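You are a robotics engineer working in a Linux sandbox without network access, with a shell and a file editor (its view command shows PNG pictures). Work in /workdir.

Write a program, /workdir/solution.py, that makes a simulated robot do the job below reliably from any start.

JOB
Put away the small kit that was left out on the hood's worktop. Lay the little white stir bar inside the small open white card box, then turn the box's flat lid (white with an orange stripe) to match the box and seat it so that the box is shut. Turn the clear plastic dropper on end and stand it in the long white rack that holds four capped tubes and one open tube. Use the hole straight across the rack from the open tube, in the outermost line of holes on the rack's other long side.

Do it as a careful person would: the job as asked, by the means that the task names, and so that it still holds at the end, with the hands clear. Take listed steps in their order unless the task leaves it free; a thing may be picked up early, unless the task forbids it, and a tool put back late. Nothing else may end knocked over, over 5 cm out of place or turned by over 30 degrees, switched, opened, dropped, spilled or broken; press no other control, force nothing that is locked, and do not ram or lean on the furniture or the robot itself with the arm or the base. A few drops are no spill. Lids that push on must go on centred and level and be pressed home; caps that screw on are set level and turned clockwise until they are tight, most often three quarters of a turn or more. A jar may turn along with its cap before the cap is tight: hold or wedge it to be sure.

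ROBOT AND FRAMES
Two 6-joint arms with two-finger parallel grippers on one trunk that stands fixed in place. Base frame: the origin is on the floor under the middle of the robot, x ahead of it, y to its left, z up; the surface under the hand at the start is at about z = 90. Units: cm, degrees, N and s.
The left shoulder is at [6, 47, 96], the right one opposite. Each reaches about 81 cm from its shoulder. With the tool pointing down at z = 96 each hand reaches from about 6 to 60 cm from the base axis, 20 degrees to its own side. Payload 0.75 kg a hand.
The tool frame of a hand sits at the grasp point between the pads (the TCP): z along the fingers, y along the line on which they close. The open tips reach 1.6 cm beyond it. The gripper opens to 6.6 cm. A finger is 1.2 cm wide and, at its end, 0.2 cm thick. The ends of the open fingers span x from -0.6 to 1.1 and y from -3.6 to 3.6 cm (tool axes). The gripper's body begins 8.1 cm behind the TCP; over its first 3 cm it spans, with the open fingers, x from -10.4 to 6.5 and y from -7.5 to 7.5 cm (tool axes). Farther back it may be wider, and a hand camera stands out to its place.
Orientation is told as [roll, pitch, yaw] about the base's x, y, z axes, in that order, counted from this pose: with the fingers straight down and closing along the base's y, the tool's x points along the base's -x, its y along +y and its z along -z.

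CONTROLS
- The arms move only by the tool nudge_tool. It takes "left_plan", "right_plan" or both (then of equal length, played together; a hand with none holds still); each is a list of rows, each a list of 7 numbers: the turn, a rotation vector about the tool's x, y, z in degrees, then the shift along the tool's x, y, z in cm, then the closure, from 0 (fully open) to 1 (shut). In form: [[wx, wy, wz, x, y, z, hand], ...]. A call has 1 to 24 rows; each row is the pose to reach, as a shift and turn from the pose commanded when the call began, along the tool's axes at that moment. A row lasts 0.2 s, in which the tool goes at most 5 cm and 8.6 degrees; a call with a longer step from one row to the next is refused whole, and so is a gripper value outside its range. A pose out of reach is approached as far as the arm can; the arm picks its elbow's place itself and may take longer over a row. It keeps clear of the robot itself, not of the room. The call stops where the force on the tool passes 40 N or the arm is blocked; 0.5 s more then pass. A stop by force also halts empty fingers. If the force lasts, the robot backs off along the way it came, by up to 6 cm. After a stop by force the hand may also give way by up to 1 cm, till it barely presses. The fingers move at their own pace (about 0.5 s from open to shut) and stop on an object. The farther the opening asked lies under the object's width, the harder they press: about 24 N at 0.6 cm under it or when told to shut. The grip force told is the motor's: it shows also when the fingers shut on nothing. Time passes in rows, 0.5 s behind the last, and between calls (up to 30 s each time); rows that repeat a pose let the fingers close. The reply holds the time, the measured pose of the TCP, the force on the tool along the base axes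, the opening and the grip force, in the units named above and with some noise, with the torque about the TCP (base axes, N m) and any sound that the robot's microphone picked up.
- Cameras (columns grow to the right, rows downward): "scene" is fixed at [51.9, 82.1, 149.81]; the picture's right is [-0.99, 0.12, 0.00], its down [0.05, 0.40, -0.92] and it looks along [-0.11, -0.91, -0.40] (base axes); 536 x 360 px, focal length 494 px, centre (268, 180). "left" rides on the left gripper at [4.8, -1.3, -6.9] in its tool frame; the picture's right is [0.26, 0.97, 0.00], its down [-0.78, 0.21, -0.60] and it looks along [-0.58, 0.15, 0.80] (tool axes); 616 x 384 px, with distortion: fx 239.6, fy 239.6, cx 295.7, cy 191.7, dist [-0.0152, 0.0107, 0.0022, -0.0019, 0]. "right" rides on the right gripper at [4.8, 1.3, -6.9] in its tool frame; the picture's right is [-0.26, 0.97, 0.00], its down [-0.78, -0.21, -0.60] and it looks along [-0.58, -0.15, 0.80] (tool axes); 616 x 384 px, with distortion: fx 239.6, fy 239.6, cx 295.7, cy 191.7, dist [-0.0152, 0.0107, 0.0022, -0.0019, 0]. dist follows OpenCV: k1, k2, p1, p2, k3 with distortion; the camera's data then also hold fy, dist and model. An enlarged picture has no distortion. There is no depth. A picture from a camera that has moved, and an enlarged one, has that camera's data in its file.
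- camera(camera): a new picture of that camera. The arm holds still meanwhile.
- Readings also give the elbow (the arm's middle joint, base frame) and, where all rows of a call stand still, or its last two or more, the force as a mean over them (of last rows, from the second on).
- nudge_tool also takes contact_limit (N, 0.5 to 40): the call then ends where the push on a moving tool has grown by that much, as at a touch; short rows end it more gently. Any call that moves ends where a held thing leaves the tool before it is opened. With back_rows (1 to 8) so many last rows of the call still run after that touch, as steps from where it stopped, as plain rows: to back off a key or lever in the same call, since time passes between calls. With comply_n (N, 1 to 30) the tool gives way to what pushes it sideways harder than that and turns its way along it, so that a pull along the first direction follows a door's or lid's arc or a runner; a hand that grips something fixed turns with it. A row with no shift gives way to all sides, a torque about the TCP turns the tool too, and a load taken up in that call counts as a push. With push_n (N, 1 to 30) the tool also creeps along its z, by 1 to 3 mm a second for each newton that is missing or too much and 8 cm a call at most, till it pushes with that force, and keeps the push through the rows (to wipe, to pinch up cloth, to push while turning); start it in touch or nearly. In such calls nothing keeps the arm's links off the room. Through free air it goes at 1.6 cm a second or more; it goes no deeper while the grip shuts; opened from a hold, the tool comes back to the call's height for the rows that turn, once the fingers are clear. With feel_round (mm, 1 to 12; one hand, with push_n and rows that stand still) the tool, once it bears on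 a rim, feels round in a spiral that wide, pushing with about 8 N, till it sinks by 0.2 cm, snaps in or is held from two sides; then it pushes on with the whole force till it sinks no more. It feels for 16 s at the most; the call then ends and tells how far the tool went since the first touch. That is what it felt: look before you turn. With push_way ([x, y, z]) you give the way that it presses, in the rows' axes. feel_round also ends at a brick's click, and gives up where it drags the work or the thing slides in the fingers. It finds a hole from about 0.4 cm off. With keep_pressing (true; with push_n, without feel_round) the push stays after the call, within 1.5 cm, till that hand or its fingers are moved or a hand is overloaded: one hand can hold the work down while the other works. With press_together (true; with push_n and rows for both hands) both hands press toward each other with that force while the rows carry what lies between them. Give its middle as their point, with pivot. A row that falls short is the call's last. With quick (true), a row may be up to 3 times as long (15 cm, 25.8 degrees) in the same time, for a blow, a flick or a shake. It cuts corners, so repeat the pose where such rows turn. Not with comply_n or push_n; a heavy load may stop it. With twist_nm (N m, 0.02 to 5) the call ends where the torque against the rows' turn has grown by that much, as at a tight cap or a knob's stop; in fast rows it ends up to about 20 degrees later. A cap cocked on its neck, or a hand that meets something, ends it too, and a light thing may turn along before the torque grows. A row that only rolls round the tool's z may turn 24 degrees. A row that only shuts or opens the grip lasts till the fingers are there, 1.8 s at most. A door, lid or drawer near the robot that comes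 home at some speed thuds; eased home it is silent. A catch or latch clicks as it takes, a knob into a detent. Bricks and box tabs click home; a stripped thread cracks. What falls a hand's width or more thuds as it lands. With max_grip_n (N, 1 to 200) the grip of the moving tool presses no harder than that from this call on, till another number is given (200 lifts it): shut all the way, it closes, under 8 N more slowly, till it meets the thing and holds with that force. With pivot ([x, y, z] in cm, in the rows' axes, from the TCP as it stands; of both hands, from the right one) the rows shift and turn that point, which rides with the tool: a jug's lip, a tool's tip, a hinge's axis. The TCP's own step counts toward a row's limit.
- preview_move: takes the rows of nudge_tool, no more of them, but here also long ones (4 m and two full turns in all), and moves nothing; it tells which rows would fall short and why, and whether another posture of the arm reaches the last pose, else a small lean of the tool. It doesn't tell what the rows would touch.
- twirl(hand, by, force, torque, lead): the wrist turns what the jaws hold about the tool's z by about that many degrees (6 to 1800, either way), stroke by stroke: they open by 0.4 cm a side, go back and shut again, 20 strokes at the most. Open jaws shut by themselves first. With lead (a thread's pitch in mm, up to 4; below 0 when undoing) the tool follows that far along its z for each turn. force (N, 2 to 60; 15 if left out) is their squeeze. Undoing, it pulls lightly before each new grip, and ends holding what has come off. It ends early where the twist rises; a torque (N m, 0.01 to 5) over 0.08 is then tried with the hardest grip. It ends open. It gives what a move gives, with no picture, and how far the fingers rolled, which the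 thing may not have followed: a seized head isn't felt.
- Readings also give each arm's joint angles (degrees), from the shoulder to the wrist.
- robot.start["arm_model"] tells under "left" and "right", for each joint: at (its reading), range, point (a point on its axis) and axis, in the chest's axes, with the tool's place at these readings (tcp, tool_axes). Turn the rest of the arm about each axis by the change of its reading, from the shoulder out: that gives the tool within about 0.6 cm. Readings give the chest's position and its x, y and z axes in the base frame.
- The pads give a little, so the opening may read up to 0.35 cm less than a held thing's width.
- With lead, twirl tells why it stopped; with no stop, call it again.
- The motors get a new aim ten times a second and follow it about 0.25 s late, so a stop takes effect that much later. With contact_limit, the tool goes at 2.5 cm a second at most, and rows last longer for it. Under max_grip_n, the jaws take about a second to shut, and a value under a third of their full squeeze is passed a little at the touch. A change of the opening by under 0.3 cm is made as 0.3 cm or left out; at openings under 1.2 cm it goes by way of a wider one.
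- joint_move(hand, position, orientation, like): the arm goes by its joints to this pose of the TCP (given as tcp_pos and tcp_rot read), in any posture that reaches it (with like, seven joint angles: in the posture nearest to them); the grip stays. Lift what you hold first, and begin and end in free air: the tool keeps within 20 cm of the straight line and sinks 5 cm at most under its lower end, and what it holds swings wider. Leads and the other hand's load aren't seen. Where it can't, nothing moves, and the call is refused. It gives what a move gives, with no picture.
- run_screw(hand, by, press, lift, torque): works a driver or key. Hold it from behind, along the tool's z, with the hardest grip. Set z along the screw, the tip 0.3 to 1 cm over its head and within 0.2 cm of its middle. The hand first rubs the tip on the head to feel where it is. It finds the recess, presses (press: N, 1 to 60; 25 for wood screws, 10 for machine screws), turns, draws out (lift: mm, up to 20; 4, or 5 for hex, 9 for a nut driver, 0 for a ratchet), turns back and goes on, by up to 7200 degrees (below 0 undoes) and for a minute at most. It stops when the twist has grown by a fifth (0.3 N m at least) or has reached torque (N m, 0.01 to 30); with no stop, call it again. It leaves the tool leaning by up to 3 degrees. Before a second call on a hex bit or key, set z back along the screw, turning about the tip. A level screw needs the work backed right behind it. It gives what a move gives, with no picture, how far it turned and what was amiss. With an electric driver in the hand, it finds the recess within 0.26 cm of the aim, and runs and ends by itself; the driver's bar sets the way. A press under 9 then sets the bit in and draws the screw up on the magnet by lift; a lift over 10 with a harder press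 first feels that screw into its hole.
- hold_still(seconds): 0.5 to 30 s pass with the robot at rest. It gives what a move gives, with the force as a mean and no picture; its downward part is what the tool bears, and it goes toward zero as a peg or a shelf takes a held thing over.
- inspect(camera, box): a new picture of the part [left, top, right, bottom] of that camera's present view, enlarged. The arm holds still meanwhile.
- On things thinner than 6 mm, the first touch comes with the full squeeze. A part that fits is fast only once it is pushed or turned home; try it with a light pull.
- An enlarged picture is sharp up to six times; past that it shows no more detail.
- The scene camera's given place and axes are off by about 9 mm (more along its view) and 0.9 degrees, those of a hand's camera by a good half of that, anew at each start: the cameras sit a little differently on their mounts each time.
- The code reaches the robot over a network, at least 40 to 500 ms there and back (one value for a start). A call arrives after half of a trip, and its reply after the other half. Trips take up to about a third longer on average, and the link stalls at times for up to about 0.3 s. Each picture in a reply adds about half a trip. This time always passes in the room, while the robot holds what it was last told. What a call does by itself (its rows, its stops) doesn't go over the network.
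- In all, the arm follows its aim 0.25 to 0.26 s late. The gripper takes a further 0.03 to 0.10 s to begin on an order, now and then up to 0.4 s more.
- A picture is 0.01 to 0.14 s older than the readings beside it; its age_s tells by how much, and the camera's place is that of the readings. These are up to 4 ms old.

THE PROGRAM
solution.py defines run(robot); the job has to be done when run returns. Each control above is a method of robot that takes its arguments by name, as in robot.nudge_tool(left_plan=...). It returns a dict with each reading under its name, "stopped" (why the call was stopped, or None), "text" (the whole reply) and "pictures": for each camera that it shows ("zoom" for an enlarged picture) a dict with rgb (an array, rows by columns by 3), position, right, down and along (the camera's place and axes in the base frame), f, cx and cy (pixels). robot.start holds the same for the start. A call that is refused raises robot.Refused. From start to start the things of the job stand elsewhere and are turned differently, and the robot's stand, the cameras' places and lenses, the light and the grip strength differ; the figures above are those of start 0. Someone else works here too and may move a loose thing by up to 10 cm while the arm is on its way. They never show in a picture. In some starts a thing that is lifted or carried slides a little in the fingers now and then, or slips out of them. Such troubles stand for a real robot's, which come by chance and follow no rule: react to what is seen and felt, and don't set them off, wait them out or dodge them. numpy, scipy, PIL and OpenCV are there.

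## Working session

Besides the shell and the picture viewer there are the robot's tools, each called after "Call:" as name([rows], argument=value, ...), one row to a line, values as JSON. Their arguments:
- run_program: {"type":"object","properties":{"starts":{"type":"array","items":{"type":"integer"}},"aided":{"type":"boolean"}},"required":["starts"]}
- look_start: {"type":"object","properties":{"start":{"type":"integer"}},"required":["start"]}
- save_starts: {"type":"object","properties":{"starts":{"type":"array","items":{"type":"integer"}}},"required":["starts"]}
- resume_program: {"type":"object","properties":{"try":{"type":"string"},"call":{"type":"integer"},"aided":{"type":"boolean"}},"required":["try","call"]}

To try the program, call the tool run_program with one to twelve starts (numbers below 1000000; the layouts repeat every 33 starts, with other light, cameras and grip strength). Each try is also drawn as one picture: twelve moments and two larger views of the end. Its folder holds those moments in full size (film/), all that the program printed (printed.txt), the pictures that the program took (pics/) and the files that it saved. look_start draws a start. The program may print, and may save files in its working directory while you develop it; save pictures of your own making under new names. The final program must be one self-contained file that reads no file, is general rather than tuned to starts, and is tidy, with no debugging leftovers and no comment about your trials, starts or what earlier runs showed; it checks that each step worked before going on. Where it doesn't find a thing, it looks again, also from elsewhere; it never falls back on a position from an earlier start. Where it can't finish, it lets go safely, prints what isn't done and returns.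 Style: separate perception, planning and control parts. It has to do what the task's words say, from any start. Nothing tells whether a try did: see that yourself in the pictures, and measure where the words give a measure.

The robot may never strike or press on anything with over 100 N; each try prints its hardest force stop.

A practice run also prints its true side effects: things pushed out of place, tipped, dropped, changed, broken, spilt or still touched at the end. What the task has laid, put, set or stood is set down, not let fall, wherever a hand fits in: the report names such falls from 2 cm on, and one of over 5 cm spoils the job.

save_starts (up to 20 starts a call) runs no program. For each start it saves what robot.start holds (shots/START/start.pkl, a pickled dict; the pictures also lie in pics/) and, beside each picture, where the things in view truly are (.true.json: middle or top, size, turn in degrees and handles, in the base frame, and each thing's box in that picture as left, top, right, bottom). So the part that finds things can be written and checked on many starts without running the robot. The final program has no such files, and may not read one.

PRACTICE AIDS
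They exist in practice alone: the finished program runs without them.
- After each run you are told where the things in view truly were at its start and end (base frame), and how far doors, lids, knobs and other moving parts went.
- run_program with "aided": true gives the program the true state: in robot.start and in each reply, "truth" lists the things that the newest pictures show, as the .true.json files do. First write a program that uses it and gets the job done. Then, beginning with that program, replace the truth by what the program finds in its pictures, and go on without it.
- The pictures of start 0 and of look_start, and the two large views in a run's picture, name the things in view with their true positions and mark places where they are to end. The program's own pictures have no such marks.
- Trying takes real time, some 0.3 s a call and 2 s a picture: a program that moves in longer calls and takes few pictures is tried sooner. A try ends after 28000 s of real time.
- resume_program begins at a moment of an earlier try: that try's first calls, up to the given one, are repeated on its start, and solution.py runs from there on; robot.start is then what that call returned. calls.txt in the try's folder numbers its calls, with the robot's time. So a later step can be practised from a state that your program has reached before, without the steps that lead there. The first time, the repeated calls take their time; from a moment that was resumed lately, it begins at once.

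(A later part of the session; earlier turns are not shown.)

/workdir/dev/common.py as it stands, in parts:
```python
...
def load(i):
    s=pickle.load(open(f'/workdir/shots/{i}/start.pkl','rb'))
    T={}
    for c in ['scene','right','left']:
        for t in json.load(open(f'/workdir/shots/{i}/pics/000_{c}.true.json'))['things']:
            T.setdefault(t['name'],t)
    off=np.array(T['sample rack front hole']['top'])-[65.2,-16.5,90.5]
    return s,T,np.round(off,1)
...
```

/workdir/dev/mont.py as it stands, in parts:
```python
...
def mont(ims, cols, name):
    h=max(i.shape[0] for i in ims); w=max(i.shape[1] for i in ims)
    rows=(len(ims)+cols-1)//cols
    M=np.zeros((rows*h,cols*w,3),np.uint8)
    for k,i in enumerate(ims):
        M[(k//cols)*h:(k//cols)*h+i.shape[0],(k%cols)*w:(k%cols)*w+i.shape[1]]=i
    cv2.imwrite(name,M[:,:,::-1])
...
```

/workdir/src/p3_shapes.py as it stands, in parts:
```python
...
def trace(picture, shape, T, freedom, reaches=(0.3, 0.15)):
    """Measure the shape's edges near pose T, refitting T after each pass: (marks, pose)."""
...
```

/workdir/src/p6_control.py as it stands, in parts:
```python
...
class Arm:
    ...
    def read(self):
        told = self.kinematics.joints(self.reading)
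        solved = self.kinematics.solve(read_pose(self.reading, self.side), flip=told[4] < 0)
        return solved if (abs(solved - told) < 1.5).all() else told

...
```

```bash
cd /workdir && cat src/p5_planning.py
```

```text
# ----------------------------------------------------------------------------------------------
# Planning: free space, ways through it, and the choice of looks, grips and places
# ----------------------------------------------------------------------------------------------

FULL_OPENING = 6.6
DOWN = np.diag([-1.0, 1.0, -1.0])
TIPS = np.array([0.3, 0.0, 1.6])
SWING = np.array([0.9, 0.9, 0.6, 0.25, 0.35, 0.15])     # cm of travel to a degree of each joint
FOLDED, HALF_FOLDED = (-45, 115, 0, 110), (-22, 102, 0, 100)
APPROACH = 3.5

# Balls (x, y, z, radius) round the gripper's rail, its two cameras and the wrist.
PALM = np.array([(0, y, -10.0, 2.3) for y in (-5.6, -2.8, 0, 2.8, 5.6)]
                + [(-8.1, 0, -10.4, 3.0), (-4.5, 0, -11.5, 2.2), (5.2, 1.4, -8, 1.6),
                   (5.2, -1.4, -8, 1.6), (3.2, 0, -9.8, 2.0)]
                + [(0, 0, z, 3.5) for z in (-13.5, -17, -20)])


def finger(opening, side, z=(1.6, 1.1, 0.6, 0.1, -0.4, -1.0, -1.8, -2.7, -3.7, -5.0, -6.5)):
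    """Points on the four long edges of one finger."""
    z = np.asarray(z)
    back, front, thick = (np.interp(z, [-6.5, -3.7, -1.0, 1.6], values) for values in
                          ([-2.4, -2.1, -1.1, -0.2], [2.4, 1.9, 1.35, 0.8], [3.3, 2.5, 1.35, 0.2]))
    return np.concatenate([np.c_[x, side * (opening / 2 + y), z]
                           for x in (back, front) for y in (0 * z, thick)])


class Space:
    """Where one arm may be, given the solids, the gripper's opening and the points of a load.

    With `touching`, the fingers may come down to the worktop.
    """
    GAP = 1.3

    def __init__(self, kinematics, solids, opening=FULL_OPENING, load=np.zeros((0, 3)), touching=False):
        self.kinematics, self.solids, self.touching = kinematics, solids, touching
        self.outlines = [finger(opening, -1), finger(opening, 1), load]
        points = np.concatenate(self.outlines)
        self.balls = np.r_[PALM, np.c_[points, np.zeros(len(points))]]

    def clearance(self, q):
        """The gap between the arm and the nearest solid or the worktop, for each posture."""
        elbow, fore, tool = self.kinematics.chain(q)
        links = [(fore[:, :3, 3], elbow, 3.3), (elbow, self.kinematics.shoulder + 0 * elbow, 3.8)]
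        points = np.concatenate([apply(tool, self.balls[:, :3])] + [
            np.linspace(start, end, 9, endpoint=False, axis=1) for start, end, _ in links], 1)
        radii = np.r_[self.balls[:, 3], np.repeat([radius for *_, radius in links], 9)]
        gap = (points[..., 2] - TABLE - np.where(radii > 0, radii + 0.6, -1.0 * self.touching)).min(1)
        for solid in self.solids:
            gap = np.minimum(gap, (solid.distance(points) - radii).min(1))
        return gap

    def strain(self, q):
        """How near postures are to a limit or a singularity; infinite if too near."""
        bend = q[..., 2] - self.kinematics.crank
        room = np.stack([(bend - 20) / 18, (q[..., 4] - 15) / 15, (121 - q[..., 4]) / 10,
                         (155 - abs(q[..., 3])) / 45, (166 - abs(q[..., 5])) / 20,
                         (66 - q[..., 1]) / 8, (150 - q[..., 2]) / 15], -1)
        cost = (np.maximum(1 - room, 0) ** 2) @ [3.0, 1.5, 1.0, 1.0, 1.0, 1.0, 1.0]
        return np.where((room > 0).all(-1), cost, np.inf)

    def rank(self, tools, backs, costs, near, count=1):
        """The cheapest tool poses that can be reached in a line from `backs` behind them."""
        backs = np.broadcast_to(backs, (len(tools), 3))
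        q = self.kinematics.solve(shifted(tools[:, None], [[0], [0.2], [0.5], [1]] * backs[:, None]))
        costs = (costs + self.strain(q).max(1) + 0.003 * (abs(q[:, -1] - near) @ SWING)
                 + np.where(abs(np.diff(q, axis=1)).max((1, 2)) < 30, 0, np.inf))
        order = [i for i in np.argsort(costs) if np.isfinite(costs[i])]
        found = []
        for first in range(0, len(order), 100):
            batch = order[first:first + 100]
            if len(found) >= count and costs[batch[0]] > found[count - 1][0]:
                break
            gap = self.clearance(q[batch].reshape(-1, 6)).reshape(len(batch), -1).min(1)
            found += [(costs[i] + 4 * max(0.5 - g, 0) ** 2, i) for i, g in zip(batch, gap) if g > 0]
            found.sort()
        return found[:count]

    def route(self, start, goal):
        """Postures from start to goal with free straight moves between them, or None."""
        ends = np.array([start, goal])
        tools = self.kinematics.forward(ends)
        raised = self.kinematics.solve(np.concatenate(
            [shifted(tools, d * way) for d in (2, 4, 8, 13) for way in (UP, -tools[:, :3, 2])]))
        folded = np.array([[waist, *fold, roll] for waist in np.linspace(start[0], goal[0], 3)
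                           for fold in (FOLDED, HALF_FOLDED) for roll in ends[:, 5]])
        rng = np.random.default_rng(0)
        mixed = start + rng.uniform(-0.1, 1.1, (900, 6)) * (goal - start)
        mixed += rng.uniform(0.1, 1, (900, 1)) * rng.normal([0, -18, 18, 0, 0, 0],
                                                            [12, 14, 18, 20, 18, 30], (900, 6))
        for extra in (raised, np.r_[raised, folded, mixed[:60]], np.r_[raised, folded, mixed[60:300]],
                      np.r_[raised, folded, mixed[300:]]):
            extra = extra[np.isfinite(self.strain(extra))]
            way = self.connect(np.r_[ends, extra[self.clearance(extra) > self.GAP]])
            if way is not None:
                return way
        return None

    def connect(self, nodes):
        """The shortest free way through the nodes from the first to the second, or None."""
        lengths = np.linalg.norm((nodes[:, None] - nodes) * SWING, axis=2)
        lengths = lengths * (1 + lengths / 150) + 6.0
        tight, places = self.clearance(nodes[:2]), self.kinematics.forward(nodes[:2])[:, :3, 3]

        def free(a, b):
            q = np.linspace(nodes[a], nodes[b], 2 + int(abs(nodes[a] - nodes[b]) @ SWING))
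            away = np.linalg.norm(self.kinematics.forward(q)[:, None, :3, 3] - places, axis=2)
            needed = np.minimum(self.GAP, (tight - 0.3 + 0.15 * away).min(1))
            return all((self.clearance(q[::step]) > needed[::step]).all() for step in (7, 1))

        checked = set()
        for _ in range(500):
            distance, before = dijkstra(lengths, indices=0, return_predecessors=True)
            if not np.isfinite(distance[1]):
                break
            way = [1]
            while way[0] != 0:
                way.insert(0, before[way[0]])
            for a, b in zip(way, way[1:]):
                if (a, b) not in checked and not free(a, b):
                    lengths[a, b] = lengths[b, a] = np.inf
                    break
                checked.add((a, b))
            else:
                return nodes[way]
        return None


def best_look(space, lens, tools, costs, points, near):
    """The posture, among these tool poses, from which the hand camera best sees the points."""
    lens = lens.without(space.outlines)
    lens.free = cv2.erode(lens.free, np.ones((15, 15)), borderValue=0)
    hidden = 1 - lens.shows(apply(inverse(tools), points)).mean(1)
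    eyes, centre = apply(tools, lens.eye[None])[:, 0], points.mean(0)
    sight = np.linspace(eyes, centre + 0 * eyes, 10, axis=1)[:, :-2]
    blocked = np.min([s.distance(sight).min(1) + s.margin for s in space.solids], axis=0) < 0.5
    slant = np.degrees(np.arccos(unit(eyes - centre)[:, 2]))
    found = space.rank(tools, -1.2 * UP, costs + 10 * hidden + 5 * blocked + (slant / 35) ** 2, near)
    if not found:
        raise Trouble("no place to look from can be reached")
    return space.kinematics.solve(tools[found[0][1]])


def plan_look(space, lens, points, near, distance, avoid=()):
    """A posture for a look at the points from about that distance, unlike those to avoid."""
    centre = points.mean(0)
    outward = heading(centre - space.kinematics.shoulder)
    swing, lean, spin, ahead, aside, scale = grid(
        [-30, 0, 30], [0, 12, 24, 36, 48], np.arange(-150, 151, 30), [-0.15, -0.35],
        [-0.6, -0.1, 0.4], [0.8, 1.0, 1.3]).T
    rotation = turn(2, outward + swing) @ turn(1, -lean) @ turn(2, spin) @ DOWN
    target = lens.eye + distance * scale[:, None] * unit(np.c_[ahead, aside, np.ones_like(ahead)])
    tools = pose(rotation, centre - (rotation @ target[..., None])[..., 0])
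    wrists, costs = space.kinematics.solve(tools)[:, 3:], 3 * np.log(scale) ** 2
    for other in avoid:
        costs = costs + 1.5 * np.exp(-(np.linalg.norm(wrists - other[3:], axis=1) / 40) ** 2)
    return best_look(space, lens, tools, costs, points, near)


def plan_hover(space, lens, points, goal):
    """A posture close to the tool pose `goal`, and turned like it, for a last look at the points."""
    ahead, aside, back, rise = grid([-9, -7, -5, -3, -1.5, 0, 1.5], [-8, -6, -4, -2, 0, 2, 4, 6, 8],
                                    [0, 3, 6, 9], [0.5, 2, 4, 7]).T
    shifts = np.c_[ahead, aside, -back] @ goal[:3, :3].T + rise[:, None] * UP
    return best_look(space, lens, shifted(goal, shifts), 0.3 * np.linalg.norm(shifts, axis=1), points,
                     space.kinematics.solve(goal))


def downward(tools):
    """The steepest way down that stays in the plane between the fingers."""
    across = tools[..., :3, 1]
    return unit(across * across[..., 2:] - UP)


class Grasp:
    """The ways to pinch a thing across the x of one of its seats, with the fingertips down at it.

    The tool leans along the seat (with its camera uppermost where positive) and rolls round it.
    """

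    def __init__(self, width, opening, force, seats, seat_costs, height, lean, roll, lift=2.5):
        self.width, self.opening, self.force, self.lift = width, opening, force, lift
        self.on_worktop = not seats[:, 2, 3].any()
        spin, lean, roll = grid([0, 180], np.arange(-lean, lean + 1, 6), np.arange(-roll, roll + 1, 6)).T
        grips = pose(turn(2, spin) @ turn(0, roll) @ turn(1, lean) @ DOWN, height * UP) @ pose(None, -TIPS)
        lowest = apply(grips, np.r_[finger(opening, -1), finger(opening, 1)])[..., 2].min(1)
        way = downward(grips)
        self.grips = (seats[:, None] @ shifted(grips, way * lowest[:, None] / -way[:, 2:])).reshape(-1, 4, 4)
        self.costs = np.add.outer(seat_costs, (lean / 45) ** 2 + (roll / 12) ** 2).ravel()


def along(*places):
    return pose(None, np.outer(places, X))


WALLS = np.array([pose(turn(2, heading(half)), middle - BOX.WALL / 2 * out + 1.6 * UP)
                  for middle, half, out in sides(*BOX.size[:2])])
GRASPS = {
    BAR: Grasp(1.0, 2.1, 8.0, along(0), [0], 0.5, 42, 30),
    LID: Grasp(4.2, 5.4, 6.0, along(0, -0.8, 0.8, -1.6, 1.6), [0, 0.3, 0.3, 1.1, 1.1], 0.15, 48, 0),
    DROPPER: Grasp(0.6, 1.7, 7.0, along(1.3, 0.2, -1.0, -2.2, 2.8, 4.2), [0, 0.1, 0.3, 0.5, 0.5, 1], 0.5, 42, 30),
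    BOX: Grasp(BOX.WALL, 1.3, 6.0, WALLS, [0, 0, 0, 0], 0.0, 42, 6, lift=1.4),
}


class Place:
    """Where a thing is to be put: in or on its `host`, which it nears from `rise` cm above."""
    host, rise, steps, bears, release = None, 1.7, (0.6,), True, 1.0

    def tools(self, world, grips):
        """For each grip, tool poses that hold the thing in place, and their costs."""
        raise NotImplementedError

    def landmarks(self, world):
        return apply(world.pose(BOX), grid([-4, 0, 4], [-2.5, 0, 2.5], [1.5, 2.7]))

    def resting(self, world, T):
        """Where a thing that is let go in pose T comes to lie."""
        return flat(*T[:2, 3], heading(T[:, 0]))

    def retreat(self, tool):
        return -APPROACH * downward(tool)


class InBox(Place):
    """The bar, as low in the box as the fingers fit."""
    host, rise, steps, bears, release = BOX, 2.8, (1.5, 0.0), False, 0.4

    def resting(self, world, T):
        return None

    def tools(self, world, grips):
        yaw, pitch, roll = grid([-20, 0, 20, 160, 180, 200], [-12, 0, 12], np.arange(-48, 49, 8)).T
        goals = pose(turn(2, yaw) @ turn(1, pitch) @ turn(0, roll)) @ inverse(BAR.axis)
        tools = goals @ grips[:, None]
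        steps = np.arange(1.6, -2.0, -0.2)
        points = apply(tools, np.concatenate([finger(BAR.size[1] + 0.4, side, steps) for side in (-1, 1)]))
        outside = (abs(points[..., :2]) > np.array(BOX.size[:2]) / 2 - BOX.WALL - 0.15).any(-1)
        needed = (np.where(outside, BOX.size[2] + 0.1, BOX.WALL + 0.1) - points[..., 2]).max(-1)
        resting = BOX.WALL + BAR.size[2] / 2
        height = np.maximum(needed, resting + 0.15 + 1.5 * abs(np.sin(np.radians(pitch))))
        costs = 2 * (height - resting) ** 2 + (wrap(yaw, 180) / 30) ** 2 + (pitch / 20) ** 2
        return (world.pose(BOX) @ shifted(tools, height[..., None] * UP),
                np.where(height - resting < 1.8, costs, np.inf))


class OnBox(Place):
    """The lid on the box: level, or at need leaning on one side of the rim."""
    host, rise, steps, release = BOX, 2.0, (1.0, 0.45), 1.2

    def resting(self, world, T):
        return flat(*T[:2, 3], heading(T[:, 0]), BOX.size[2])

    def tools(self, world, grips):
        yaw, pitch, roll = grid([0, 180], [-6, 0, 6], np.arange(-18, 19, 3)).T
        pivot = np.c_[np.sign(pitch) * BOX.size[0] / 2, -np.sign(roll) * BOX.size[1] / 2, 0 * yaw]
        goals = (pose(turn(2, yaw), BOX.size[2] * UP) @ pose(turn(1, pitch) @ turn(0, roll), pivot)
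                 @ pose(None, -pivot))
        tools = world.pose(BOX) @ goals @ grips[:, None]
        return tools, np.broadcast_to(0.6 * (abs(roll) + abs(pitch)), tools.shape[:2])


class InRack(Place):
    """The dropper, tip down, in the outermost hole across from the open tube.

    It is inclined to one corner of the hole, so that it can rest there without tipping over.
    """
    host, rise, steps, release = RACK, 6.0, (5.3, 3.9, 2.2, 0.7), 2.8
    CORNER, INCLINE = unit([-1.0, 1.0, 0.0]), 5.5

    def landmarks(self, world):
        return apply(world.pose(RACK), grid([-4, 0, 4], [-4, 0], [5.2]) + X * RACK.hole(world.open_tube(), 0))

    def resting(self, world, T):
        return None

    def retreat(self, tool):
        return -5.0 * tool[:3, 2]

    def hole(self, world, height=RACK.FLOOR):
        return apply(world.pose(RACK), RACK.hole(world.open_tube(), 0, height))

    def corner(self, world):
        return world.pose(RACK)[:3, :3] @ self.CORNER

    def tools(self, world, grips):
        upright = (pose(from_rotvec(self.INCLINE * np.cross(UP, self.corner(world))), self.hole(world))
                   @ pose(turn(2, np.arange(0, 360, 6)) @ turn(1, 90), DROPPER.TIP * UP))
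        tools = upright @ inverse(DROPPER.axis) @ grips[:, None]
        dip, camera_below = np.degrees(np.arcsin(-tools[..., 2, 2])), tools[..., 2, 0] < 0
        return tools, np.where(camera_below & (dip > 5), ((dip - 40) / 15) ** 2, np.inf)


class OnTable(Place):
    """Any of these poses on the worktop; a round thing may be rolled about its axis."""

    def __init__(self, shape, spots, costs):
        rolls = np.arange(-24, 25, 12) if isinstance(shape, Rod) else np.zeros(1)
        axis = getattr(shape, "axis", np.eye(4))
        self.spots = (spots[:, None] @ axis @ pose(turn(0, rolls)) @ inverse(axis)).reshape(-1, 4, 4)
        self.costs = np.repeat(costs, len(rolls))

    def tools(self, world, grips):
        tools = self.spots @ grips[:, None]
        return tools, self.costs + (np.degrees(np.arcsin(tools[..., 2, 1])) / 12) ** 2


class Planner:
    """Chooses grips and places in the world as it is known."""

    def __init__(self, kinematics, world):
        self.kinematics, self.world = kinematics, world

    def space(self, opening, *but):
        return Space(self.kinematics, self.world.solids(*but), opening, touching=True)

    def placing(self, shape, place, grip, near, stay=None):
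        """The cheapest tool pose that puts the thing in its place: (cost, pose), or (inf, None)."""
        (tools,), (costs,) = place.tools(self.world, grip[None])
        if stay is not None:
            costs = costs + 0.1 * np.linalg.norm(difference(tools, stay)[:, 3:], axis=1)
        space = self.space(GRASPS[shape].width + 0.8, shape, None if place.host is RACK else place.host)
        found = space.rank(tools, place.rise * UP, costs, near)
        return (found[0][0], tools[found[0][1]]) if found else (np.inf, None)

    def transfers(self, shape, sources, source_costs, place, near, count=1):
        """The cheapest ways from one of these poses to the place: (cost, source, grip) each."""
        grasp, space = GRASPS[shape], self.space(GRASPS[shape].opening, shape)
        at_least = np.concatenate([
            (costs + space.strain(self.kinematics.solve(tools))).min(1)
            for tools, costs in (place.tools(self.world, part) for part in np.array_split(grasp.grips, 20))])
        useful = np.argsort(grasp.costs + at_least)[:40 + 2000 // len(sources)]
        picks, at_least = (sources[:, None] @ grasp.grips[useful]).reshape(-1, 4, 4), at_least[useful]
        found = space.rank(picks, -APPROACH * downward(picks),
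                           (source_costs[:, None] + grasp.costs[useful] + at_least).ravel(), near,
                           150 + 6 * count)
        ways, extra = {}, {}
        for cost, i in found:
            source, k = divmod(i, len(useful))
            if len(ways) >= count and cost > sorted(ways.values())[count - 1][0]:
                break
            if k not in extra:
                extra[k] = self.placing(shape, place, grasp.grips[useful[k]], near)[0] - at_least[k]
            if cost + extra[k] < ways.get(source, (np.inf,))[0]:
                ways[source] = (cost + extra[k], source, useful[k])
        return sorted(ways.values())[:count]

    def transfer(self, shape, place, near):
        """The cost of taking a thing from where it is to the place, and the grip: or (inf, None)."""
        ways = self.transfers(shape, self.world.pose(shape)[None], np.zeros(1), place, near)
        return (ways[0][0], GRASPS[shape].grips[ways[0][2]]) if ways else (np.inf, None)

    def free_spots(self, shape):
        """Level poses on the worktop where the thing lies well clear of all else, and their costs."""
        (x0, y0), (x1, y1) = self.world.hood.area()
        spots = flat(*grid(np.arange(x0 + 3, x1, 3), np.arange(y0 + 3, y1 - 6, 3), np.arange(0, 360, 15)).T)
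        points = apply(spots, shape.cloud())
        gap = np.min([solid.distance(points).min(1) for solid in self.world.solids(shape)], axis=0)
        return spots[gap > 1.5], 0.4 * np.maximum(4.5 - gap[gap > 1.5], 0)

    def stopover(self, shape, place, near):
        """Spots on the worktop from which a second grip takes the thing to its place, or None."""
        spots, costs = self.free_spots(shape)
        ways = self.transfers(shape, spots, costs, place, near, 120)
        if not ways:
            return None
        costs, sources, _ = zip(*ways)
        return OnTable(shape, spots[list(sources)], np.array(costs))

    def box_shift(self, home, steps, near):
        """A small shift of the box that eases these (shape, place) steps enough, or None."""
        def cost(T, shape, place):
            trial = copy.copy(self.world)
            trial.stays = {**self.world.stays, BOX: Stay(BOX, T)}
            if shape is LID:
                trial.stays.pop(BAR, None)
            return min(Planner(self.kinematics, trial).transfer(shape, place, near)[0], 40.0)

        now = self.world.pose(BOX)
        present = [cost(now, *step) for step in steps]
        if present[-1] < 3.5 and present[0] < 7:
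            return None
        distance, bearing, yaw = grid([1.8, 3.6], np.arange(0, 360, 30), [-20, 0, 20]).T
        spots = pose(turn(2, yaw) @ home[:3, :3], home[:3, 3] + distance[:, None] * turn(2, bearing)[:, :, 0])
        gap = np.min([s.distance(apply(spots, BOX.cloud())).min(1) for s in self.world.solids(BOX)], axis=0)
        costs = 0.3 * distance + 0.02 * abs(yaw) + np.where(gap > 0.4, 0, np.inf)
        for step, count in zip(steps[::-1], (len(spots), 10)):
            kept = [i for i in np.argsort(costs)[:count] if np.isfinite(costs[i])]
            spots, costs = spots[kept], costs[kept] + [cost(T, *step) for T in spots[kept]]
        place = OnTable(BOX, spots, costs) if len(spots) else None
        return place if place and self.transfer(BOX, place, near)[0] + 1.0 < sum(present) else None

    def trial_pulls(self, lens, seated, lid):
        """Small moves of the seated lid, those first that best bare the rim of a box left behind."""
        box = self.world.pose(BOX)
        space = Space(self.kinematics, self.world.solids(BOX), GRASPS[LID].width,
                      apply(inverse(seated) @ box, BOX.cloud()), touching=True)
        lens = lens.without(space.outlines[:2] + [apply(lid, LID.cloud())])
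        distance, bearing = grid([1.6, 2.4], np.arange(0, 360, 30)).T
        tools = shifted(seated, distance[:, None] * turn(2, bearing)[:, :, 0] + 0.8 * UP)
        points = apply(inverse(tools) @ box, BOX.RIM.reshape(-1, 3))
        bared = lens.shows(points).reshape(len(tools), -1, 3).all(2).sum(1)
        postures = self.kinematics.solve(tools)
        usable = np.isfinite(space.strain(postures)) & (space.clearance(postures) > -0.2)
        return tools[np.argsort(distance - np.where(usable, bared, -99))]
```

```bash
cd /workdir && cat src/p7_job.py; cat dev/tail.py dev/build.py
```

```text
# ----------------------------------------------------------------------------------------------
# The job: looking, picking, placing and checking
# ----------------------------------------------------------------------------------------------

class Load(NamedTuple):
    """A thing in the fingers: its pose in the tool's frame, and the opening that it keeps."""
    shape: Shape
    pose: np.ndarray
    width: float


class Job:
    ATTEMPTS = 5

    def __init__(self, robot):
        self.pictures = {name: Picture(data) for name, data in robot.start["pictures"].items()}
        self.arms = {side: Arm(robot, self.first_estimate(robot.start, side)) for side in ("left", "right")}
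        self.robot, self.load, self.looks = robot, None, []
        self.arm = self.cameras = self.world = self.planner = self.box_home = None

    def first_estimate(self, start, side):
        picture = self.pictures[side]
        estimate = Estimate(Kinematics(start, side), inverse(read_pose(start, side)) @ picture.told,
                            self.pictures["scene"].told)
        estimate.fingers = trace_fingers(picture, estimate.mount(), FULL_OPENING, search=True)
        estimate.solve()
        return estimate

    def prepare(self):
        """Find the hood, fold the idle arm away and find the things."""
        hood = Hood.find(list(self.pictures.values()), 3.0)
        if hood is None:
            raise Trouble("the hood's hotplate is not in sight")
        idle, busy = ("right", "left") if hood.area()[:, 1].mean() > 25 else ("left", "right")
        for side in (idle, busy):
            self.arm = self.arms[side]
            self.world = World(self.arm.estimate, hood)
            self.arm.synchronise()
            if side == idle:
                self.fold()
        self.cameras = Cameras(self.robot, self.arm.estimate)
        self.planner = Planner(self.arm.kinematics, self.world)
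        self.find(*self.world.missing)
        for shape in (RACK, RACK, DROPPER, LID, BOX):
            self.study(shape)

    # Moving

    def space(self):
        load = np.zeros((0, 3)) if self.load is None else apply(self.load.pose, self.load.shape.cloud())
        return Space(self.arm.kinematics, self.world.solids(), self.arm.opening, load)

    def travel(self, posture):
        way = self.space().route(self.arm.joints, posture)
        if way is None:
            raise Trouble("no free way was found")
        self.arm.follow(way[1:], pace=2.5 if self.load is None else 1.8)

    def go(self, tool):
        self.travel(self.arm.kinematics.solve(tool))

    def fold(self):
        waist, *_, roll = self.arm.joints
        self.travel(np.array([waist, *FOLDED, np.clip(roll, -90, 90)]))

    # Looking

    def lens(self):
        """The hand camera as it sits on the tool."""
        lens = copy.copy(self.pictures[self.arm.side])
        lens.pose, lens.free = self.arm.estimate.mount(), np.ones_like(lens.free)
        return lens

    def unloaded(self, picture):
        """The picture without the part that shows the load."""
        if self.load is None:
            return picture
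        return picture.without([solid.cloud(1.2) for solid in
                                self.load.shape.solids(self.arm.tool @ self.load.pose)])

    def observe(self, shape):
        """Update the world from where the hand is, and tell whether the thing was seen."""
        picture = self.cameras.hand()
        seen = self.world.follow(self.unloaded(picture))
        if shape in self.world.stays:
            enlarged = self.cameras.closer(picture, apply(self.world.pose(shape), shape.corners()))
            seen += self.world.follow(self.unloaded(enlarged), [shape]) if enlarged else []
        return shape in seen

    def face(self, points, distance):
        """Bring the hand camera to a fresh view of the points."""
        posture = plan_look(self.space(), self.lens(), points, self.arm.joints, distance, self.looks[-6:])
        self.looks.append(posture)
        self.travel(posture)

    def study(self, shape):
        self.find(shape)
        self.face(apply(self.world.pose(shape), shape.corners()), 20.0 if shape is RACK else 17.0)
        return self.observe(shape)

    def scan(self, patches, distance):
        """Look at these patches of the worktop, and take up missing things that show there."""
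        world, pictures = self.world, []
        for points in patches:
            self.face(points, distance)
            pictures.append(self.unloaded(self.cameras.hand()))
            world.follow(pictures[-1])
        world.search(pictures, [LID, RACK, BOX])
        if world.hood.doubt:
            world.hood = Hood.find([world.estimate.aim(p) for p in pictures], 0.0, world.hood.pose) or world.hood
        world.search(pictures)

    def find(self, *needed):
        """Look for missing things near their last places, then all over, until the needed are found."""
        world = self.world
        for shape in list(world.missing):
            if shape in world.last_seen and shape in world.missing:
                around = apply(world.last_seen.pop(shape), grid([-6, 0, 6], [-6, 0, 6], [0]))
                self.scan([around, around], 20.0)
        for _ in range(3):
            if set(needed) & set(world.missing):
                self.scan(world.hood.patches(with_rack=RACK in world.missing), 24.0)
        for shape in set(needed) & set(world.missing):
            raise Trouble(f"the {shape.name} was not found")

    def watch_load(self):
        """Check that the load is still held, and measure how it sits in the fingers."""
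        shape, held, width = self.load
        if self.arm.opening < 0.5 * width:
            raise Trouble(f"the {shape.name} has left the fingers")
        picture = self.cameras.hand()
        picture.pose = self.arm.estimate.mount()
        if shape is LID:
            self.load = Load(shape, trace_held(picture, shape, held), width)

    # Picking and placing

    def near_to_pick(self, shape, place):
        """Bring the fingers over the thing, with a last look at it, and return the grip to use."""
        arm, world = self.arm, self.world
        for _ in range(5):
            self.find(shape, place.host)
            stay = world.stays[shape]
            _, grip = self.planner.transfer(shape, place, arm.joints)
            if grip is None:
                raise Trouble(f"no grip takes the {shape.name} to its place")
            way = downward(stay.pose @ grip)
            arm.grip(FULL_OPENING if shape in (LID, BOX) else 4.0)
            self.travel(plan_hover(self.space(), self.lens(), apply(stay.pose, shape.corners()),
                                   shifted(stay.pose @ grip, -APPROACH * way)))
            if self.observe(shape) and world.stays.get(shape) is stay:
                arm.grip(GRASPS[shape].opening)
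                self.go(shifted(stay.pose @ grip, -APPROACH * way))
                self.observe(shape)
                if world.stays.get(shape) is stay:
                    return grip
            elif world.stays.get(shape) is stay:
                world.lose(shape, stay.pose)
        raise Trouble(f"the {shape.name} could not be seen from close by")

    def pick(self, shape, place):
        """Take the thing with a grip that suits its place."""
        arm, grasp, grip = self.arm, GRASPS[shape], self.near_to_pick(shape, place)
        lying = self.world.pose(shape)
        goal, way = lying @ grip, downward(lying @ grip)
        for height in (1.8, 0.7) if grasp.on_worktop else (1.8, 0.0):
            self.lower(shifted(goal, -height * way), TIPS)
        height = arm.touch(goal, way) if grasp.on_worktop else 0.0
        print("touch", height, arm.miss(goal))
        if height > 0.6:
            raise Trouble(f"the fingers met something above the {shape.name}")
        arm.grip(0.0, grasp.force)
        print("width", arm.opening)
        if not 0.5 * grasp.width < arm.opening < grasp.width + 0.4:
            arm.grip(grasp.opening)
            self.world.lose(shape, lying)
            raise Trouble(f"the fingers missed the {shape.name}")
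        held = inverse(arm.tool) @ shifted(lying, height * UP)
        self.load = Load(shape, centred(held, apply(grip, TIPS)), arm.opening)
        self.world.remove(shape)
        self.cameras.hand()
        arm.line(shifted(goal, -grasp.lift * way), learn=False)
        self.watch_load()

    def lower(self, goal, point):
        """Go down to a tool pose through what should be free air."""
        self.arm.line(goal, learn=False)
        if self.arm.miss(goal, point)[2] < -0.7:
            raise Trouble("the hand was held up on its way down")
        self.arm.settle(goal, point=point)

    def aim_load(self, place, keep=None):
        _, goal = self.planner.placing(self.load.shape, place, inverse(self.load.pose), self.arm.joints, keep)
        if goal is None:
            raise Trouble(f"the {self.load.shape.name} cannot be brought to its place as it is held")
        return goal

    def near_to_place(self, place):
        """Carry the load over its place, with a last look at both, and return the tool's goal."""
        world, host = self.world, place.host
        for _ in range(5):
            self.find(host)
            stay, goal = world.stays.get(host), self.aim_load(place)
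            if host:
                self.travel(plan_hover(self.space(), self.lens(), place.landmarks(world),
                                       shifted(goal, place.rise * UP)))
                self.watch_load()
                if not self.observe(host) and world.stays.get(host) is stay:
                    self.study(host)
                if world.stays.get(host) is not stay:
                    continue
                goal = self.aim_load(place, goal)
            self.go(shifted(goal, place.rise * UP))
            self.watch_load()
            if host:
                self.observe(host)
            if world.stays.get(host) is stay:
                return self.aim_load(place, goal)
        raise Trouble(f"the {host.name} keeps moving")

    def set_down(self, place):
        """Carry the load to its place and lower it there; the tool's pose at which it bears."""
        arm, goal = self.arm, self.near_to_place(place)
        point = apply(self.load.pose, self.load.shape.lead)
        for height in place.steps:
            self.lower(shifted(goal, height * UP), point)
        print("above", arm.miss(goal, point))
        height = arm.touch(goal, -UP, point) if place.bears else 0.0
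        print("touch", height, arm.miss(goal, point))
        return shifted(goal, height * UP)

    def let_go(self, place, seated):
        """Open the fingers gently and back off."""
        arm, (shape, held, width) = self.arm, self.load
        for opening in (width + 0.4, width + place.release):
            arm.grip(opening)
        self.load, resting = None, place.resting(self.world, seated @ held)
        if resting is not None:
            self.world.put(shape, resting)
        arm.line(shifted(arm.tool, place.retreat(arm.tool)), learn=False)

    def put(self, place):
        seated = self.set_down(place)
        if place.bears:
            self.arm.relax()
        self.let_go(place, seated)

    def press_home(self, seated):
        """Press the lid home and try it with a light pull: the box has to come along."""
        arm, box, point = self.arm, self.world.pose(BOX), self.load.pose[:3, 3]
        arm.grip(0.0, 14.0)
        arm.line(shifted(seated, -1.4 * UP), pace=0.3, learn=False)
        print("pressed", arm.miss(seated, point), arm.opening, arm.reading[arm.side + "_grip_force"])
        arm.relax()
        arm.line(shifted(seated, 0.8 * UP), learn=False)
        self.watch_load()
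        for aside in self.planner.trial_pulls(self.lens(), seated, self.load.pose)[:3]:
            arm.line(aside)
            vote = BOX.rim_vote(self.unloaded(self.cameras.hand()), box)
            print("rim", vote)
            if vote is not None:
                break
        if vote is None or vote > 0.3:
            raise Trouble("the lid has not taken hold")
        arm.line(shifted(seated, 0.7 * UP))
        arm.touch(seated, -UP, point)
        arm.relax()

    def recover(self):
        """Get back into free air after a trouble, and note a load that has left the fingers."""
        arm = self.arm
        arm.rise(2.5)
        if self.load and arm.opening < 0.5 * self.load.width:
            self.world.lose(self.load.shape, arm.tool @ self.load.pose)
            self.load = None

    # The three steps

    def make_room(self, steps):
        """Shift the box a little if it lies too awkwardly for the steps to come."""
        self.find(BOX, *(shape for shape, _ in steps))
        self.box_home = self.world.pose(BOX) if self.box_home is None else self.box_home
        place = self.planner.box_shift(self.box_home, steps, self.arm.joints)
        if place:
            self.pick(BOX, place)
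            self.put(place)
            self.study(BOX)

    def lay_bar(self):
        if self.load is None:
            self.make_room([(BAR, InBox()), (LID, OnBox())])
            self.pick(BAR, InBox())
        self.put(InBox())
        self.study(BOX)

    def seat_lid(self):
        if self.load is None:
            self.make_room([(LID, OnBox())])
            self.pick(LID, OnBox())
        seated = self.set_down(OnBox())
        self.press_home(seated)
        self.let_go(OnBox(), seated)
        self.study(LID)

    def stand_dropper(self):
        place = InRack()
        if self.load is None:
            self.find(DROPPER, RACK)
            cost, _ = self.planner.transfer(DROPPER, place, self.arm.joints)
            stopover = self.planner.stopover(DROPPER, place, self.arm.joints) if cost > 4 else None
            if stopover and self.planner.transfer(DROPPER, stopover, self.arm.joints)[0] + 1 < cost:
                self.pick(DROPPER, stopover)
                self.put(stopover)
            self.pick(DROPPER, place)
        seated = self.set_down(place)
        self.arm.line(shifted(seated, 0.35 * place.corner(self.world) - 0.3 * UP), pace=0.3, learn=False)
        self.let_go(place, seated)
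        self.cameras.hand()
        hole = place.hole(self.world)
        self.world.extras.append(Solid(pose(None, hole), (0, 0, 15.5), (1.0, 2.5), 0.5))
        self.arm.grip(FULL_OPENING)
        for _ in range(1):
            points = hole + grid([-3, 3], [-3, 3], [5, 15])
            self.face(points, 22.0)
            picture = self.cameras.hand()
            self.cameras.closer(picture, points)

    def attempt(self, step):
        for _ in range(self.ATTEMPTS):
            try:
                return step()
            except Trouble as trouble:
                print(f"Trying again: {trouble}.")
                self.recover()
        raise Trouble("it failed again and again")


def run(robot):
    job = Job(robot)
    job.prepare()
    for step in (job.lay_bar, job.seat_lid, job.stand_dropper):
        job.attempt(step)
    job.fold()
import pickle, time, traceback
np.set_printoptions(suppress=True, linewidth=170, precision=2)
_run = run
class _Log:
    def __init__(s, robot): s.r = robot; s.log = [('start', {}, robot.start)]; s.Refused = robot.Refused; s.start = robot.start; s.notes = []; s.truth = {}
    def __getattr__(s, n):
        def f(**k):
            r = getattr(s.r, n)(**k); s.log.append((n, k, r))
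            for t in r.get('truth', []) or []: s.truth[t['name']] = t
            return r
        return f
_L = None
_lines = []
def print(*a):
    _lines.append(f'[{len(_L.log)-1}] ' + ' '.join(str(np.round(x, 2)) if isinstance(x, (float, np.ndarray)) else str(x) for x in a))
def _wrap(cls, name, after=None):
    f = getattr(cls, name)
    def g(self, *a, **k):
        if after is None: print('>', name, *[getattr(x, 'name', type(x).__name__) for x in a])
        r = f(self, *a, **k)
        if after: after(self, a, r)
        return r
    setattr(cls, name, g)
def _note(job, a, r):
    w = job.world
    _L.notes.append(dict(call=len(_L.log)-1, errors=job.arm.estimate.errors.copy(), stays={s.name: t.pose.copy() for s, t in w.stays.items()}, hood=w.hood.pose,
                         load=job.load and (job.load.shape.name, job.load.pose), tool=job.arm.tool, side=job.arm.side))
def _obs(job, a, r): _note(job, a, r); print('  observe', a[0].name, r, 'missing', [s.name for s in job.world.missing])
for _n in ('pick', 'set_down', 'let_go', 'press_home', 'study', 'fold'): _wrap(Job, _n)
_wrap(Job, 'observe', _obs); _wrap(Job, 'watch_load', _note)
_wrap(World, 'put', lambda w, a, r: print('  world.put', a[0].name, a[1][:3, 3], heading(a[1][:, 0])))
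_wrap(World, 'lose', lambda w, a, r: print('  world.lose', a[0].name))
def run(robot):
    global _L
    import builtins
    _L = _Log(robot); t0 = time.process_time()
    try: _run(_L)
    except Exception: print(traceback.format_exc()); builtins.print(traceback.format_exc()[-400:])
    finally:
        pickle.dump(_L.log, open('log.pkl', 'wb')); pickle.dump(_L.notes, open('notes.pkl', 'wb')); open('trace.txt', 'w').write('\n'.join(_lines) + '\n')
        builtins.print('\n'.join(l[:150] for l in _lines if l.split('] ', 1)[1][:1].isupper())[-500:], f'cpu {time.process_time()-t0:.0f}s calls {len(_L.log)}')
import glob,sys
parts=[open(f).read().strip('\n') for f in sorted(glob.glob('/workdir/src/p*.py'))]
s='\n\n\n'.join(parts)+'\n'
if 'final' not in sys.argv: s+='\n\n'+open('/workdir/dev/tail.py').read()
open('/workdir/solution.py','w').write(s); compile(s,'solution.py','exec'); print(len(s.splitlines()),'lines')
```

```bash
cd /workdir && cat dev/rep.py dev/replay.py dev/t17.py dev/t18.py dev/tip.py dev/lib.py dev/exp_head.py; ls; ls tries 2>/dev/null | tail -5; df -h . | tail -1
```

```text
# compact report of runs: python rep.py 015 [-v]
import sys,glob,pickle,re,numpy as np
for d in sorted(glob.glob(f'/workdir/runs/{sys.argv[1]}_start*'),key=lambda d:int(d.split('start')[1])):
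    if len(sys.argv)>2 and d.split('start')[1] not in sys.argv[2:]: continue
    try: L=pickle.load(open(d+'/log.pkl','rb'))
    except Exception as e: print(d,'no log'); continue
    T={}
    for n,k,r in L:
        for t in r.get('truth',[]) or []: T[t['name']]=t
    tr=open(d+'/trace.txt').read().split('\n')
    out=d.split('/')[-1]
    if T:
        c=lambda n:np.array(T[n].get('centre',T[n].get('top')))
        b=T['indicator paper box']; out+=f" bar {(c('stir bar')-c('indicator paper box')).round(1)} lid {(c('box lid')-c('indicator paper box')).round(1)} {(T['box lid']['yaw']-b['yaw']+90)%180-90:.0f}"
        out+=f" drp {(c('dropper')-c('sample rack front hole')).round(1)} tilt {T['dropper']['tilt']}"
    print(out,'rim',[l.split()[-1] for l in tr if '] rim' in l],'picks',len([l for l in tr if '> pick' in l]),'lose',[l.split('lose ')[1] for l in tr if 'world.lose' in l])
    for l in tr:
        if re.match(r'\[\d+\] [A-Z]',l) or 'Trouble' in l or 'Error' in l: print('    ',l[:170])
# replay logged replies through the current (or the run's own) code, stopping at a call
import pickle, numpy as np
class Stop(Exception): pass
class Fake:
    class Refused(Exception): pass
    def __init__(s,L,stop): s.L=L; s.i=0; s.stop=stop; s.start=L[0][2]
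    def __getattr__(s,n):
        def f(**k):
            if s.i+1>s.stop or s.i+1>=len(s.L): raise Stop('end')
            if s.L[s.i+1][0]!=n: raise Stop(f'diverged at {s.i+1}: {n} vs {s.L[s.i+1][0]}')
            s.i+=1; return s.L[s.i][2]
        return f
def replay(G,run,stop,own=False):
    """returns (job, log, frames) ; G: globals holding the code"""
    import sys
    L=pickle.load(open(f'/workdir/runs/{run}/log.pkl','rb'))
    if own:
        src=open(f'/workdir/runs/{run}/solution.py').read().split('\nimport pickle, time')[0]
        G=dict(__name__='own'); exec(compile(src,'own','exec'),G)
    pr=G.get('print'); G['print']=lambda *a:None
    jobs=[]; init=G['Job'].__init__
    def new(self,*a): jobs.append(self); init(self,*a)
    G['Job'].__init__=new; frames={}
    try: G['run'](Fake(L,stop))
    except Stop as e:
        if str(e)!='end': print(e)
        tb=sys.exc_info()[2]
        while tb: frames[tb.tb_frame.f_code.co_name]=tb.tb_frame.f_locals; tb=tb.tb_next
    finally:
        G['Job'].__init__=init; G.pop('print')
    return jobs[0],L,frames,G
from viz import *
from replay import replay
job,L,fr,_=replay(globals(),'018_start3',14)
w=job.world; pics=fr['scan']['pictures']
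job.robot.stop=15; pics.append(job.cameras.hand())
w.search(pics,[LID]); 
ims=[]
for p in pics:
    c=w.unhidden(p,RACK); T=w.candidate(c,RACK); m=spot_near(c,RACK,T,1.0); m2=spot_near(c,RACK,flat(63.2,-15.7,-92),2.0)
    print(T[:2,3],heading(T[:,0]),m.seen,m.score,'true',m2.pose[:2,3],m2.seen,m2.score)
    ims.append((draw(p,[(RACK,T,None,'')])*(0.5+0.5*c.free[...,None])).astype(np.uint8))
mont(ims,3,'/workdir/tmp/a.png')
import sys,pickle,cv2,numpy as np,glob,re
sys.path.insert(0,'/workdir/dev')
from mont import mont
ims=[]
for d in sorted(glob.glob(f'/workdir/runs/{sys.argv[1]}_start*')):
    tr=open(d+'/trace.txt').read(); m=re.findall(r'\[(\d+)\] > let_go InRack',tr)
    if not m: continue
    L=pickle.load(open(d+'/log.pkl','rb'))
    i=next(i for i in range(int(m[-1]),len(L)) if L[i][0]=='camera')
    im=list(L[i][2]['pictures'].values())[0]['rgb'].copy(); cv2.putText(im,d.split('start')[1]+':'+str(i),(5,18),0,0.6,(255,0,0),2); ims.append(im)
mont(ims,3,'/workdir/tmp/a.png')
# dropper tip timeline relative to the hole: python dev/tip.py RUN first last
import sys,pickle,numpy as np
L=pickle.load(open(f'/workdir/runs/{sys.argv[1]}/log.pkl','rb'))
a,b=int(sys.argv[2]),int(sys.argv[3]); T={}
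for i in range(0,min(b+1,len(L))):
    n,k,r=L[i]; T.update({t['name']:t for t in r.get('truth',[]) or []})
    if i<a or n in('camera','inspect'): continue
    d=T['dropper']; h=np.array(T['sample rack front hole']['top']); c=np.array(d['centre'])-h
    y,t=np.radians([d['yaw'],d['tilt']]); ax=np.array([np.cos(t)*np.cos(y),np.cos(t)*np.sin(y),-np.sin(t)])
    tip=c+7.75*ax; top=c+(4.7-c[2])/ax[2]*ax if abs(ax[2])>.3 else c*0
    print(i,n[:5],r.get('t'),'w',r.get('right_width',r.get('left_width')),'centre',c.round(1),'yaw',d['yaw'],'tilt',d['tilt'],'tip',tip.round(2),'at rim',top[:2].round(2))
import glob, pickle, os, sys, json, time
sys.path.insert(0,'/workdir/dev')
for _f in sorted(glob.glob('/workdir/src/p*.py')):
    exec(compile(open(_f).read(),_f,'exec'),globals())
np.set_printoptions(suppress=True,linewidth=170,precision=2)
from mont import mont
def loadlog(run): return pickle.load(open(f'/workdir/runs/{run}/log.pkl','rb'))
import numpy as np, pickle
from scipy.spatial.transform import Rotation as Rot
DOWN=np.diag([-1.,1,-1])
class H:
    def __init__(s,robot,side='right',closure=1.0): s.r=robot; s.side=side; s.last=robot.start; s.c=closure; s.T={}; s.upd(robot.start)
    def upd(s,r):
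        s.T.update({t['name']:t for t in r.get('truth',[]) or []})
        if s.side+'_tcp_pos' in r: s.last=r
    def R(s): return Rot.from_euler('xyz',s.last[s.side+'_tcp_rot'],degrees=True).as_matrix()@DOWN
    def p(s): return np.array(s.last[s.side+'_tcp_pos'])
    def move(s,shift=(0,0,0),rot=(0,0,0),about=None,n=4,hold=1,closure=None,**k):
        if closure is not None: s.c=closure
        R=s.R(); rows=[]
        for f in list(np.arange(1,n+1)/n)+[1]*hold:
            d=np.array(shift,float)*f
            if about is not None:
                v=s.p()-about; d=d+Rot.from_rotvec(np.radians(rot)*f).apply(v)-v
            rows.append(list(R.T@np.array(rot,float)*f)+list(R.T@d)+[s.c])
        s.upd(s.r.nudge_tool(**{s.side+'_plan':rows},**k))
    def show(s,tag,*names):
        out=f"{tag} w{s.last[s.side+'_width']} g{s.last[s.side+'_grip_force']} p{s.p()}"
        for n in names:
            t=s.T[n]; c=np.array(t['centre'])
            if n=='dropper': c=(c-s.T['sample rack front hole']['top']).round(1)
            out+=f" |{c} y{t['yaw']} t{t['tilt']} {t['foot_top_z']}"
        print(out)
dev
pics
runs
shots
solution.py
src
start0
tmp
/dev/vda        252G  3.1G   79G   4% /
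```

```bash
cd /workdir && cat dev/viz.py dev/mont.py; cat > dev/t19.py <<'EOF'
import sys,pickle,cv2,numpy as np,glob,re
sys.path.insert(0,'/workdir/dev')
from mont import mont
ims=[]
for d in sorted(glob.glob(f'/workdir/runs/{sys.argv[1]}_start*')):
    tr=open(d+'/trace.txt').read(); m=re.findall(r'\[(\d+)\] > let_go '+sys.argv[2],tr)
    if not m: continue
    L=pickle.load(open(d+'/log.pkl','rb'))
    i=next(i for i in range(int(m[-1]),len(L)) if L[i][0]=='inspect')
    im=list(L[i][2]['pictures'].values())[0]['rgb'].copy(); im=cv2.resize(im,(462,288)); cv2.putText(im,d.split('start')[1]+':'+str(i),(5,18),0,0.6,(255,0,0),2); ims.append(im)
mont(ims,3,'/workdir/tmp/a.png')
EOF
python dev/t19.py 018 InBox
```

```text
from lib import *
def draw(pic,items,k=1.0,gamma=1.0):
    """items: (shape,T,marks,label)"""
    im=cv2.resize((255*(pic.rgb/255)**gamma).astype(np.uint8),None,fx=k,fy=k,interpolation=cv2.INTER_CUBIC)
    P=lambda uv:tuple(np.rint(((uv+.5)*k-.5)*16).astype(int).tolist())
    for shape,T,marks,label in items:
        if T is None: continue
        for e in shape.edges(apply(inverse(T),pic.eye)):
            e=e.moved(T); a,b=pic.project(e.start),pic.project(e.end)
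            if min(a.min(),b.min())>-900: cv2.line(im,P(a),P(b),(255,0,255),1,cv2.LINE_AA,4)
        if marks is not None:
            for uv in pic.pixel(marks.seen): cv2.circle(im,P(uv),32,(0,160,0),-1,cv2.LINE_AA,4)
        u=pic.project(T[:3,3])*k
        if label: cv2.putText(im,label,(int(u[0])+8,int(u[1])+20),0,0.45,(200,0,0),1,cv2.LINE_AA)
    return im
def truthpose(t): return flat(t['centre'][0],t['centre'][1],t['yaw'])
NAMES={'lid':'box lid','box':'indicator paper box','stir bar':'stir bar','dropper':'dropper'}
import pickle, numpy as np, os, cv2, sys
def mont(ims, cols, name):
    h=max(i.shape[0] for i in ims); w=max(i.shape[1] for i in ims)
    rows=(len(ims)+cols-1)//cols
    M=np.zeros((rows*h,cols*w,3),np.uint8)
    for k,i in enumerate(ims):
        M[(k//cols)*h:(k//cols)*h+i.shape[0],(k%cols)*w:(k%cols)*w+i.shape[1]]=i
    cv2.imwrite(name,M[:,:,::-1])
if __name__=='__main__':
    ids=[i for i in range(33) if os.path.exists(f'shots/{i}')]
    for c in ['scene','right']:
        for k in range(0,len(ids),12):
            ims=[]
            for i in ids[k:k+12]:
                s=pickle.load(open(f'shots/{i}/start.pkl','rb'))
                im=s['pictures'][c]['rgb'].copy()
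                cv2.putText(im,str(i),(5,25),0,0.8,(255,0,0),2)
                ims.append(im)
            mont(ims,3,f'tmp/m_{c}_{k//12}.png')
```

View /workdir/tmp/a.png

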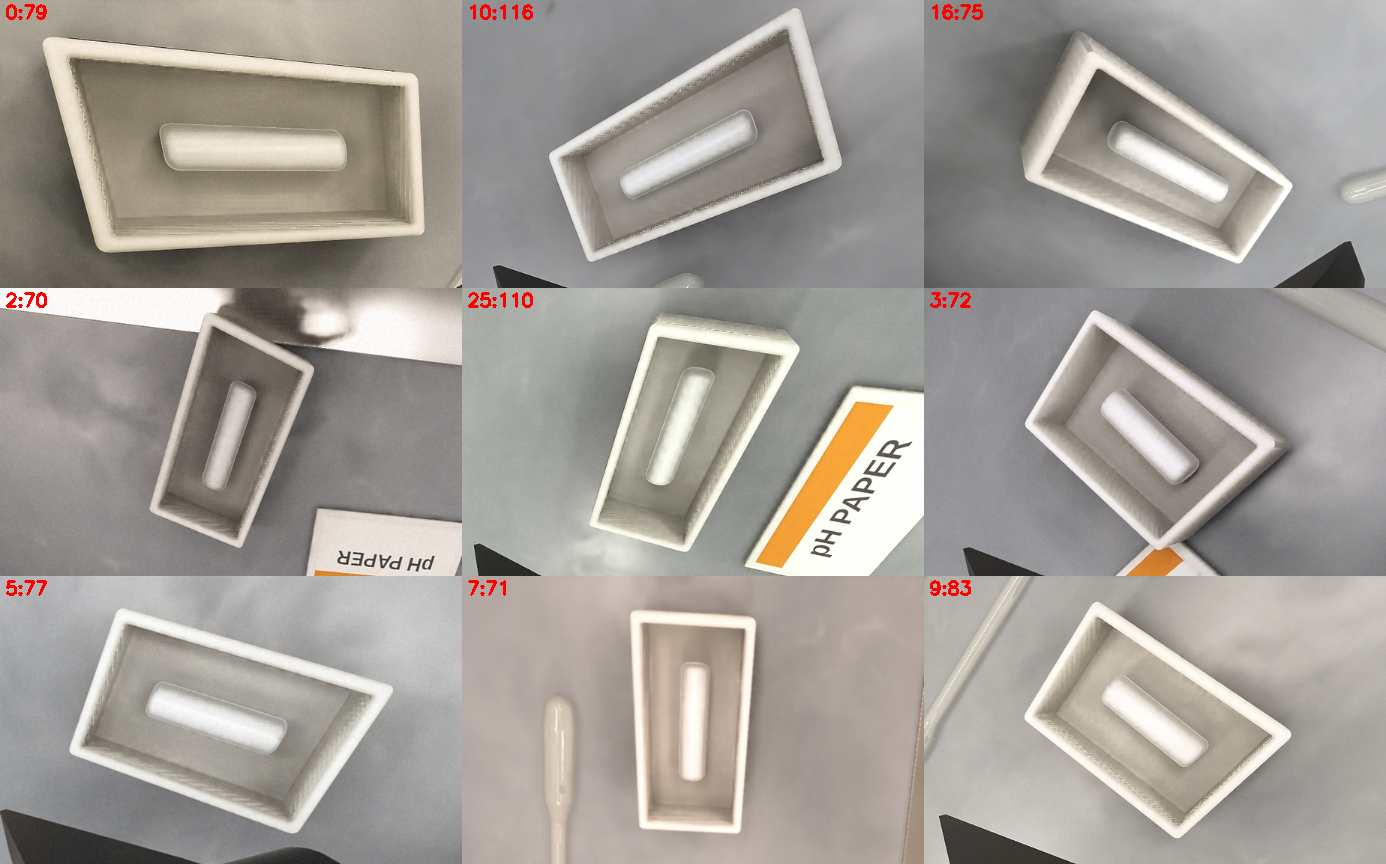

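```bash
cd /workdir && cat > dev/t20.py <<'EOF'
import sys,pickle,cv2,numpy as np,glob,re
sys.path.insert(0,'/workdir/dev')
from mont import mont
ims=[]
for d in sorted(glob.glob(f'/workdir/runs/{sys.argv[1]}_start*')):
    tr=open(d+'/trace.txt').read(); m=re.findall(r'\[(\d+)\] > let_go InRack',tr)
    if not m: continue
    L=pickle.load(open(d+'/log.pkl','rb'))
    i=[i for i in range(int(m[-1]),len(L)) if L[i][0]=='camera'][-1]
    im=list(L[i][2]['pictures'].values())[0]['rgb'].copy(); cv2.putText(im,d.split('start')[1]+':'+str(i),(5,18),0,0.6,(255,0,0),2); ims.append(im)
mont(ims,3,'/workdir/tmp/a.png')
EOF
python dev/t20.py 018
```

```text
(no output)
```

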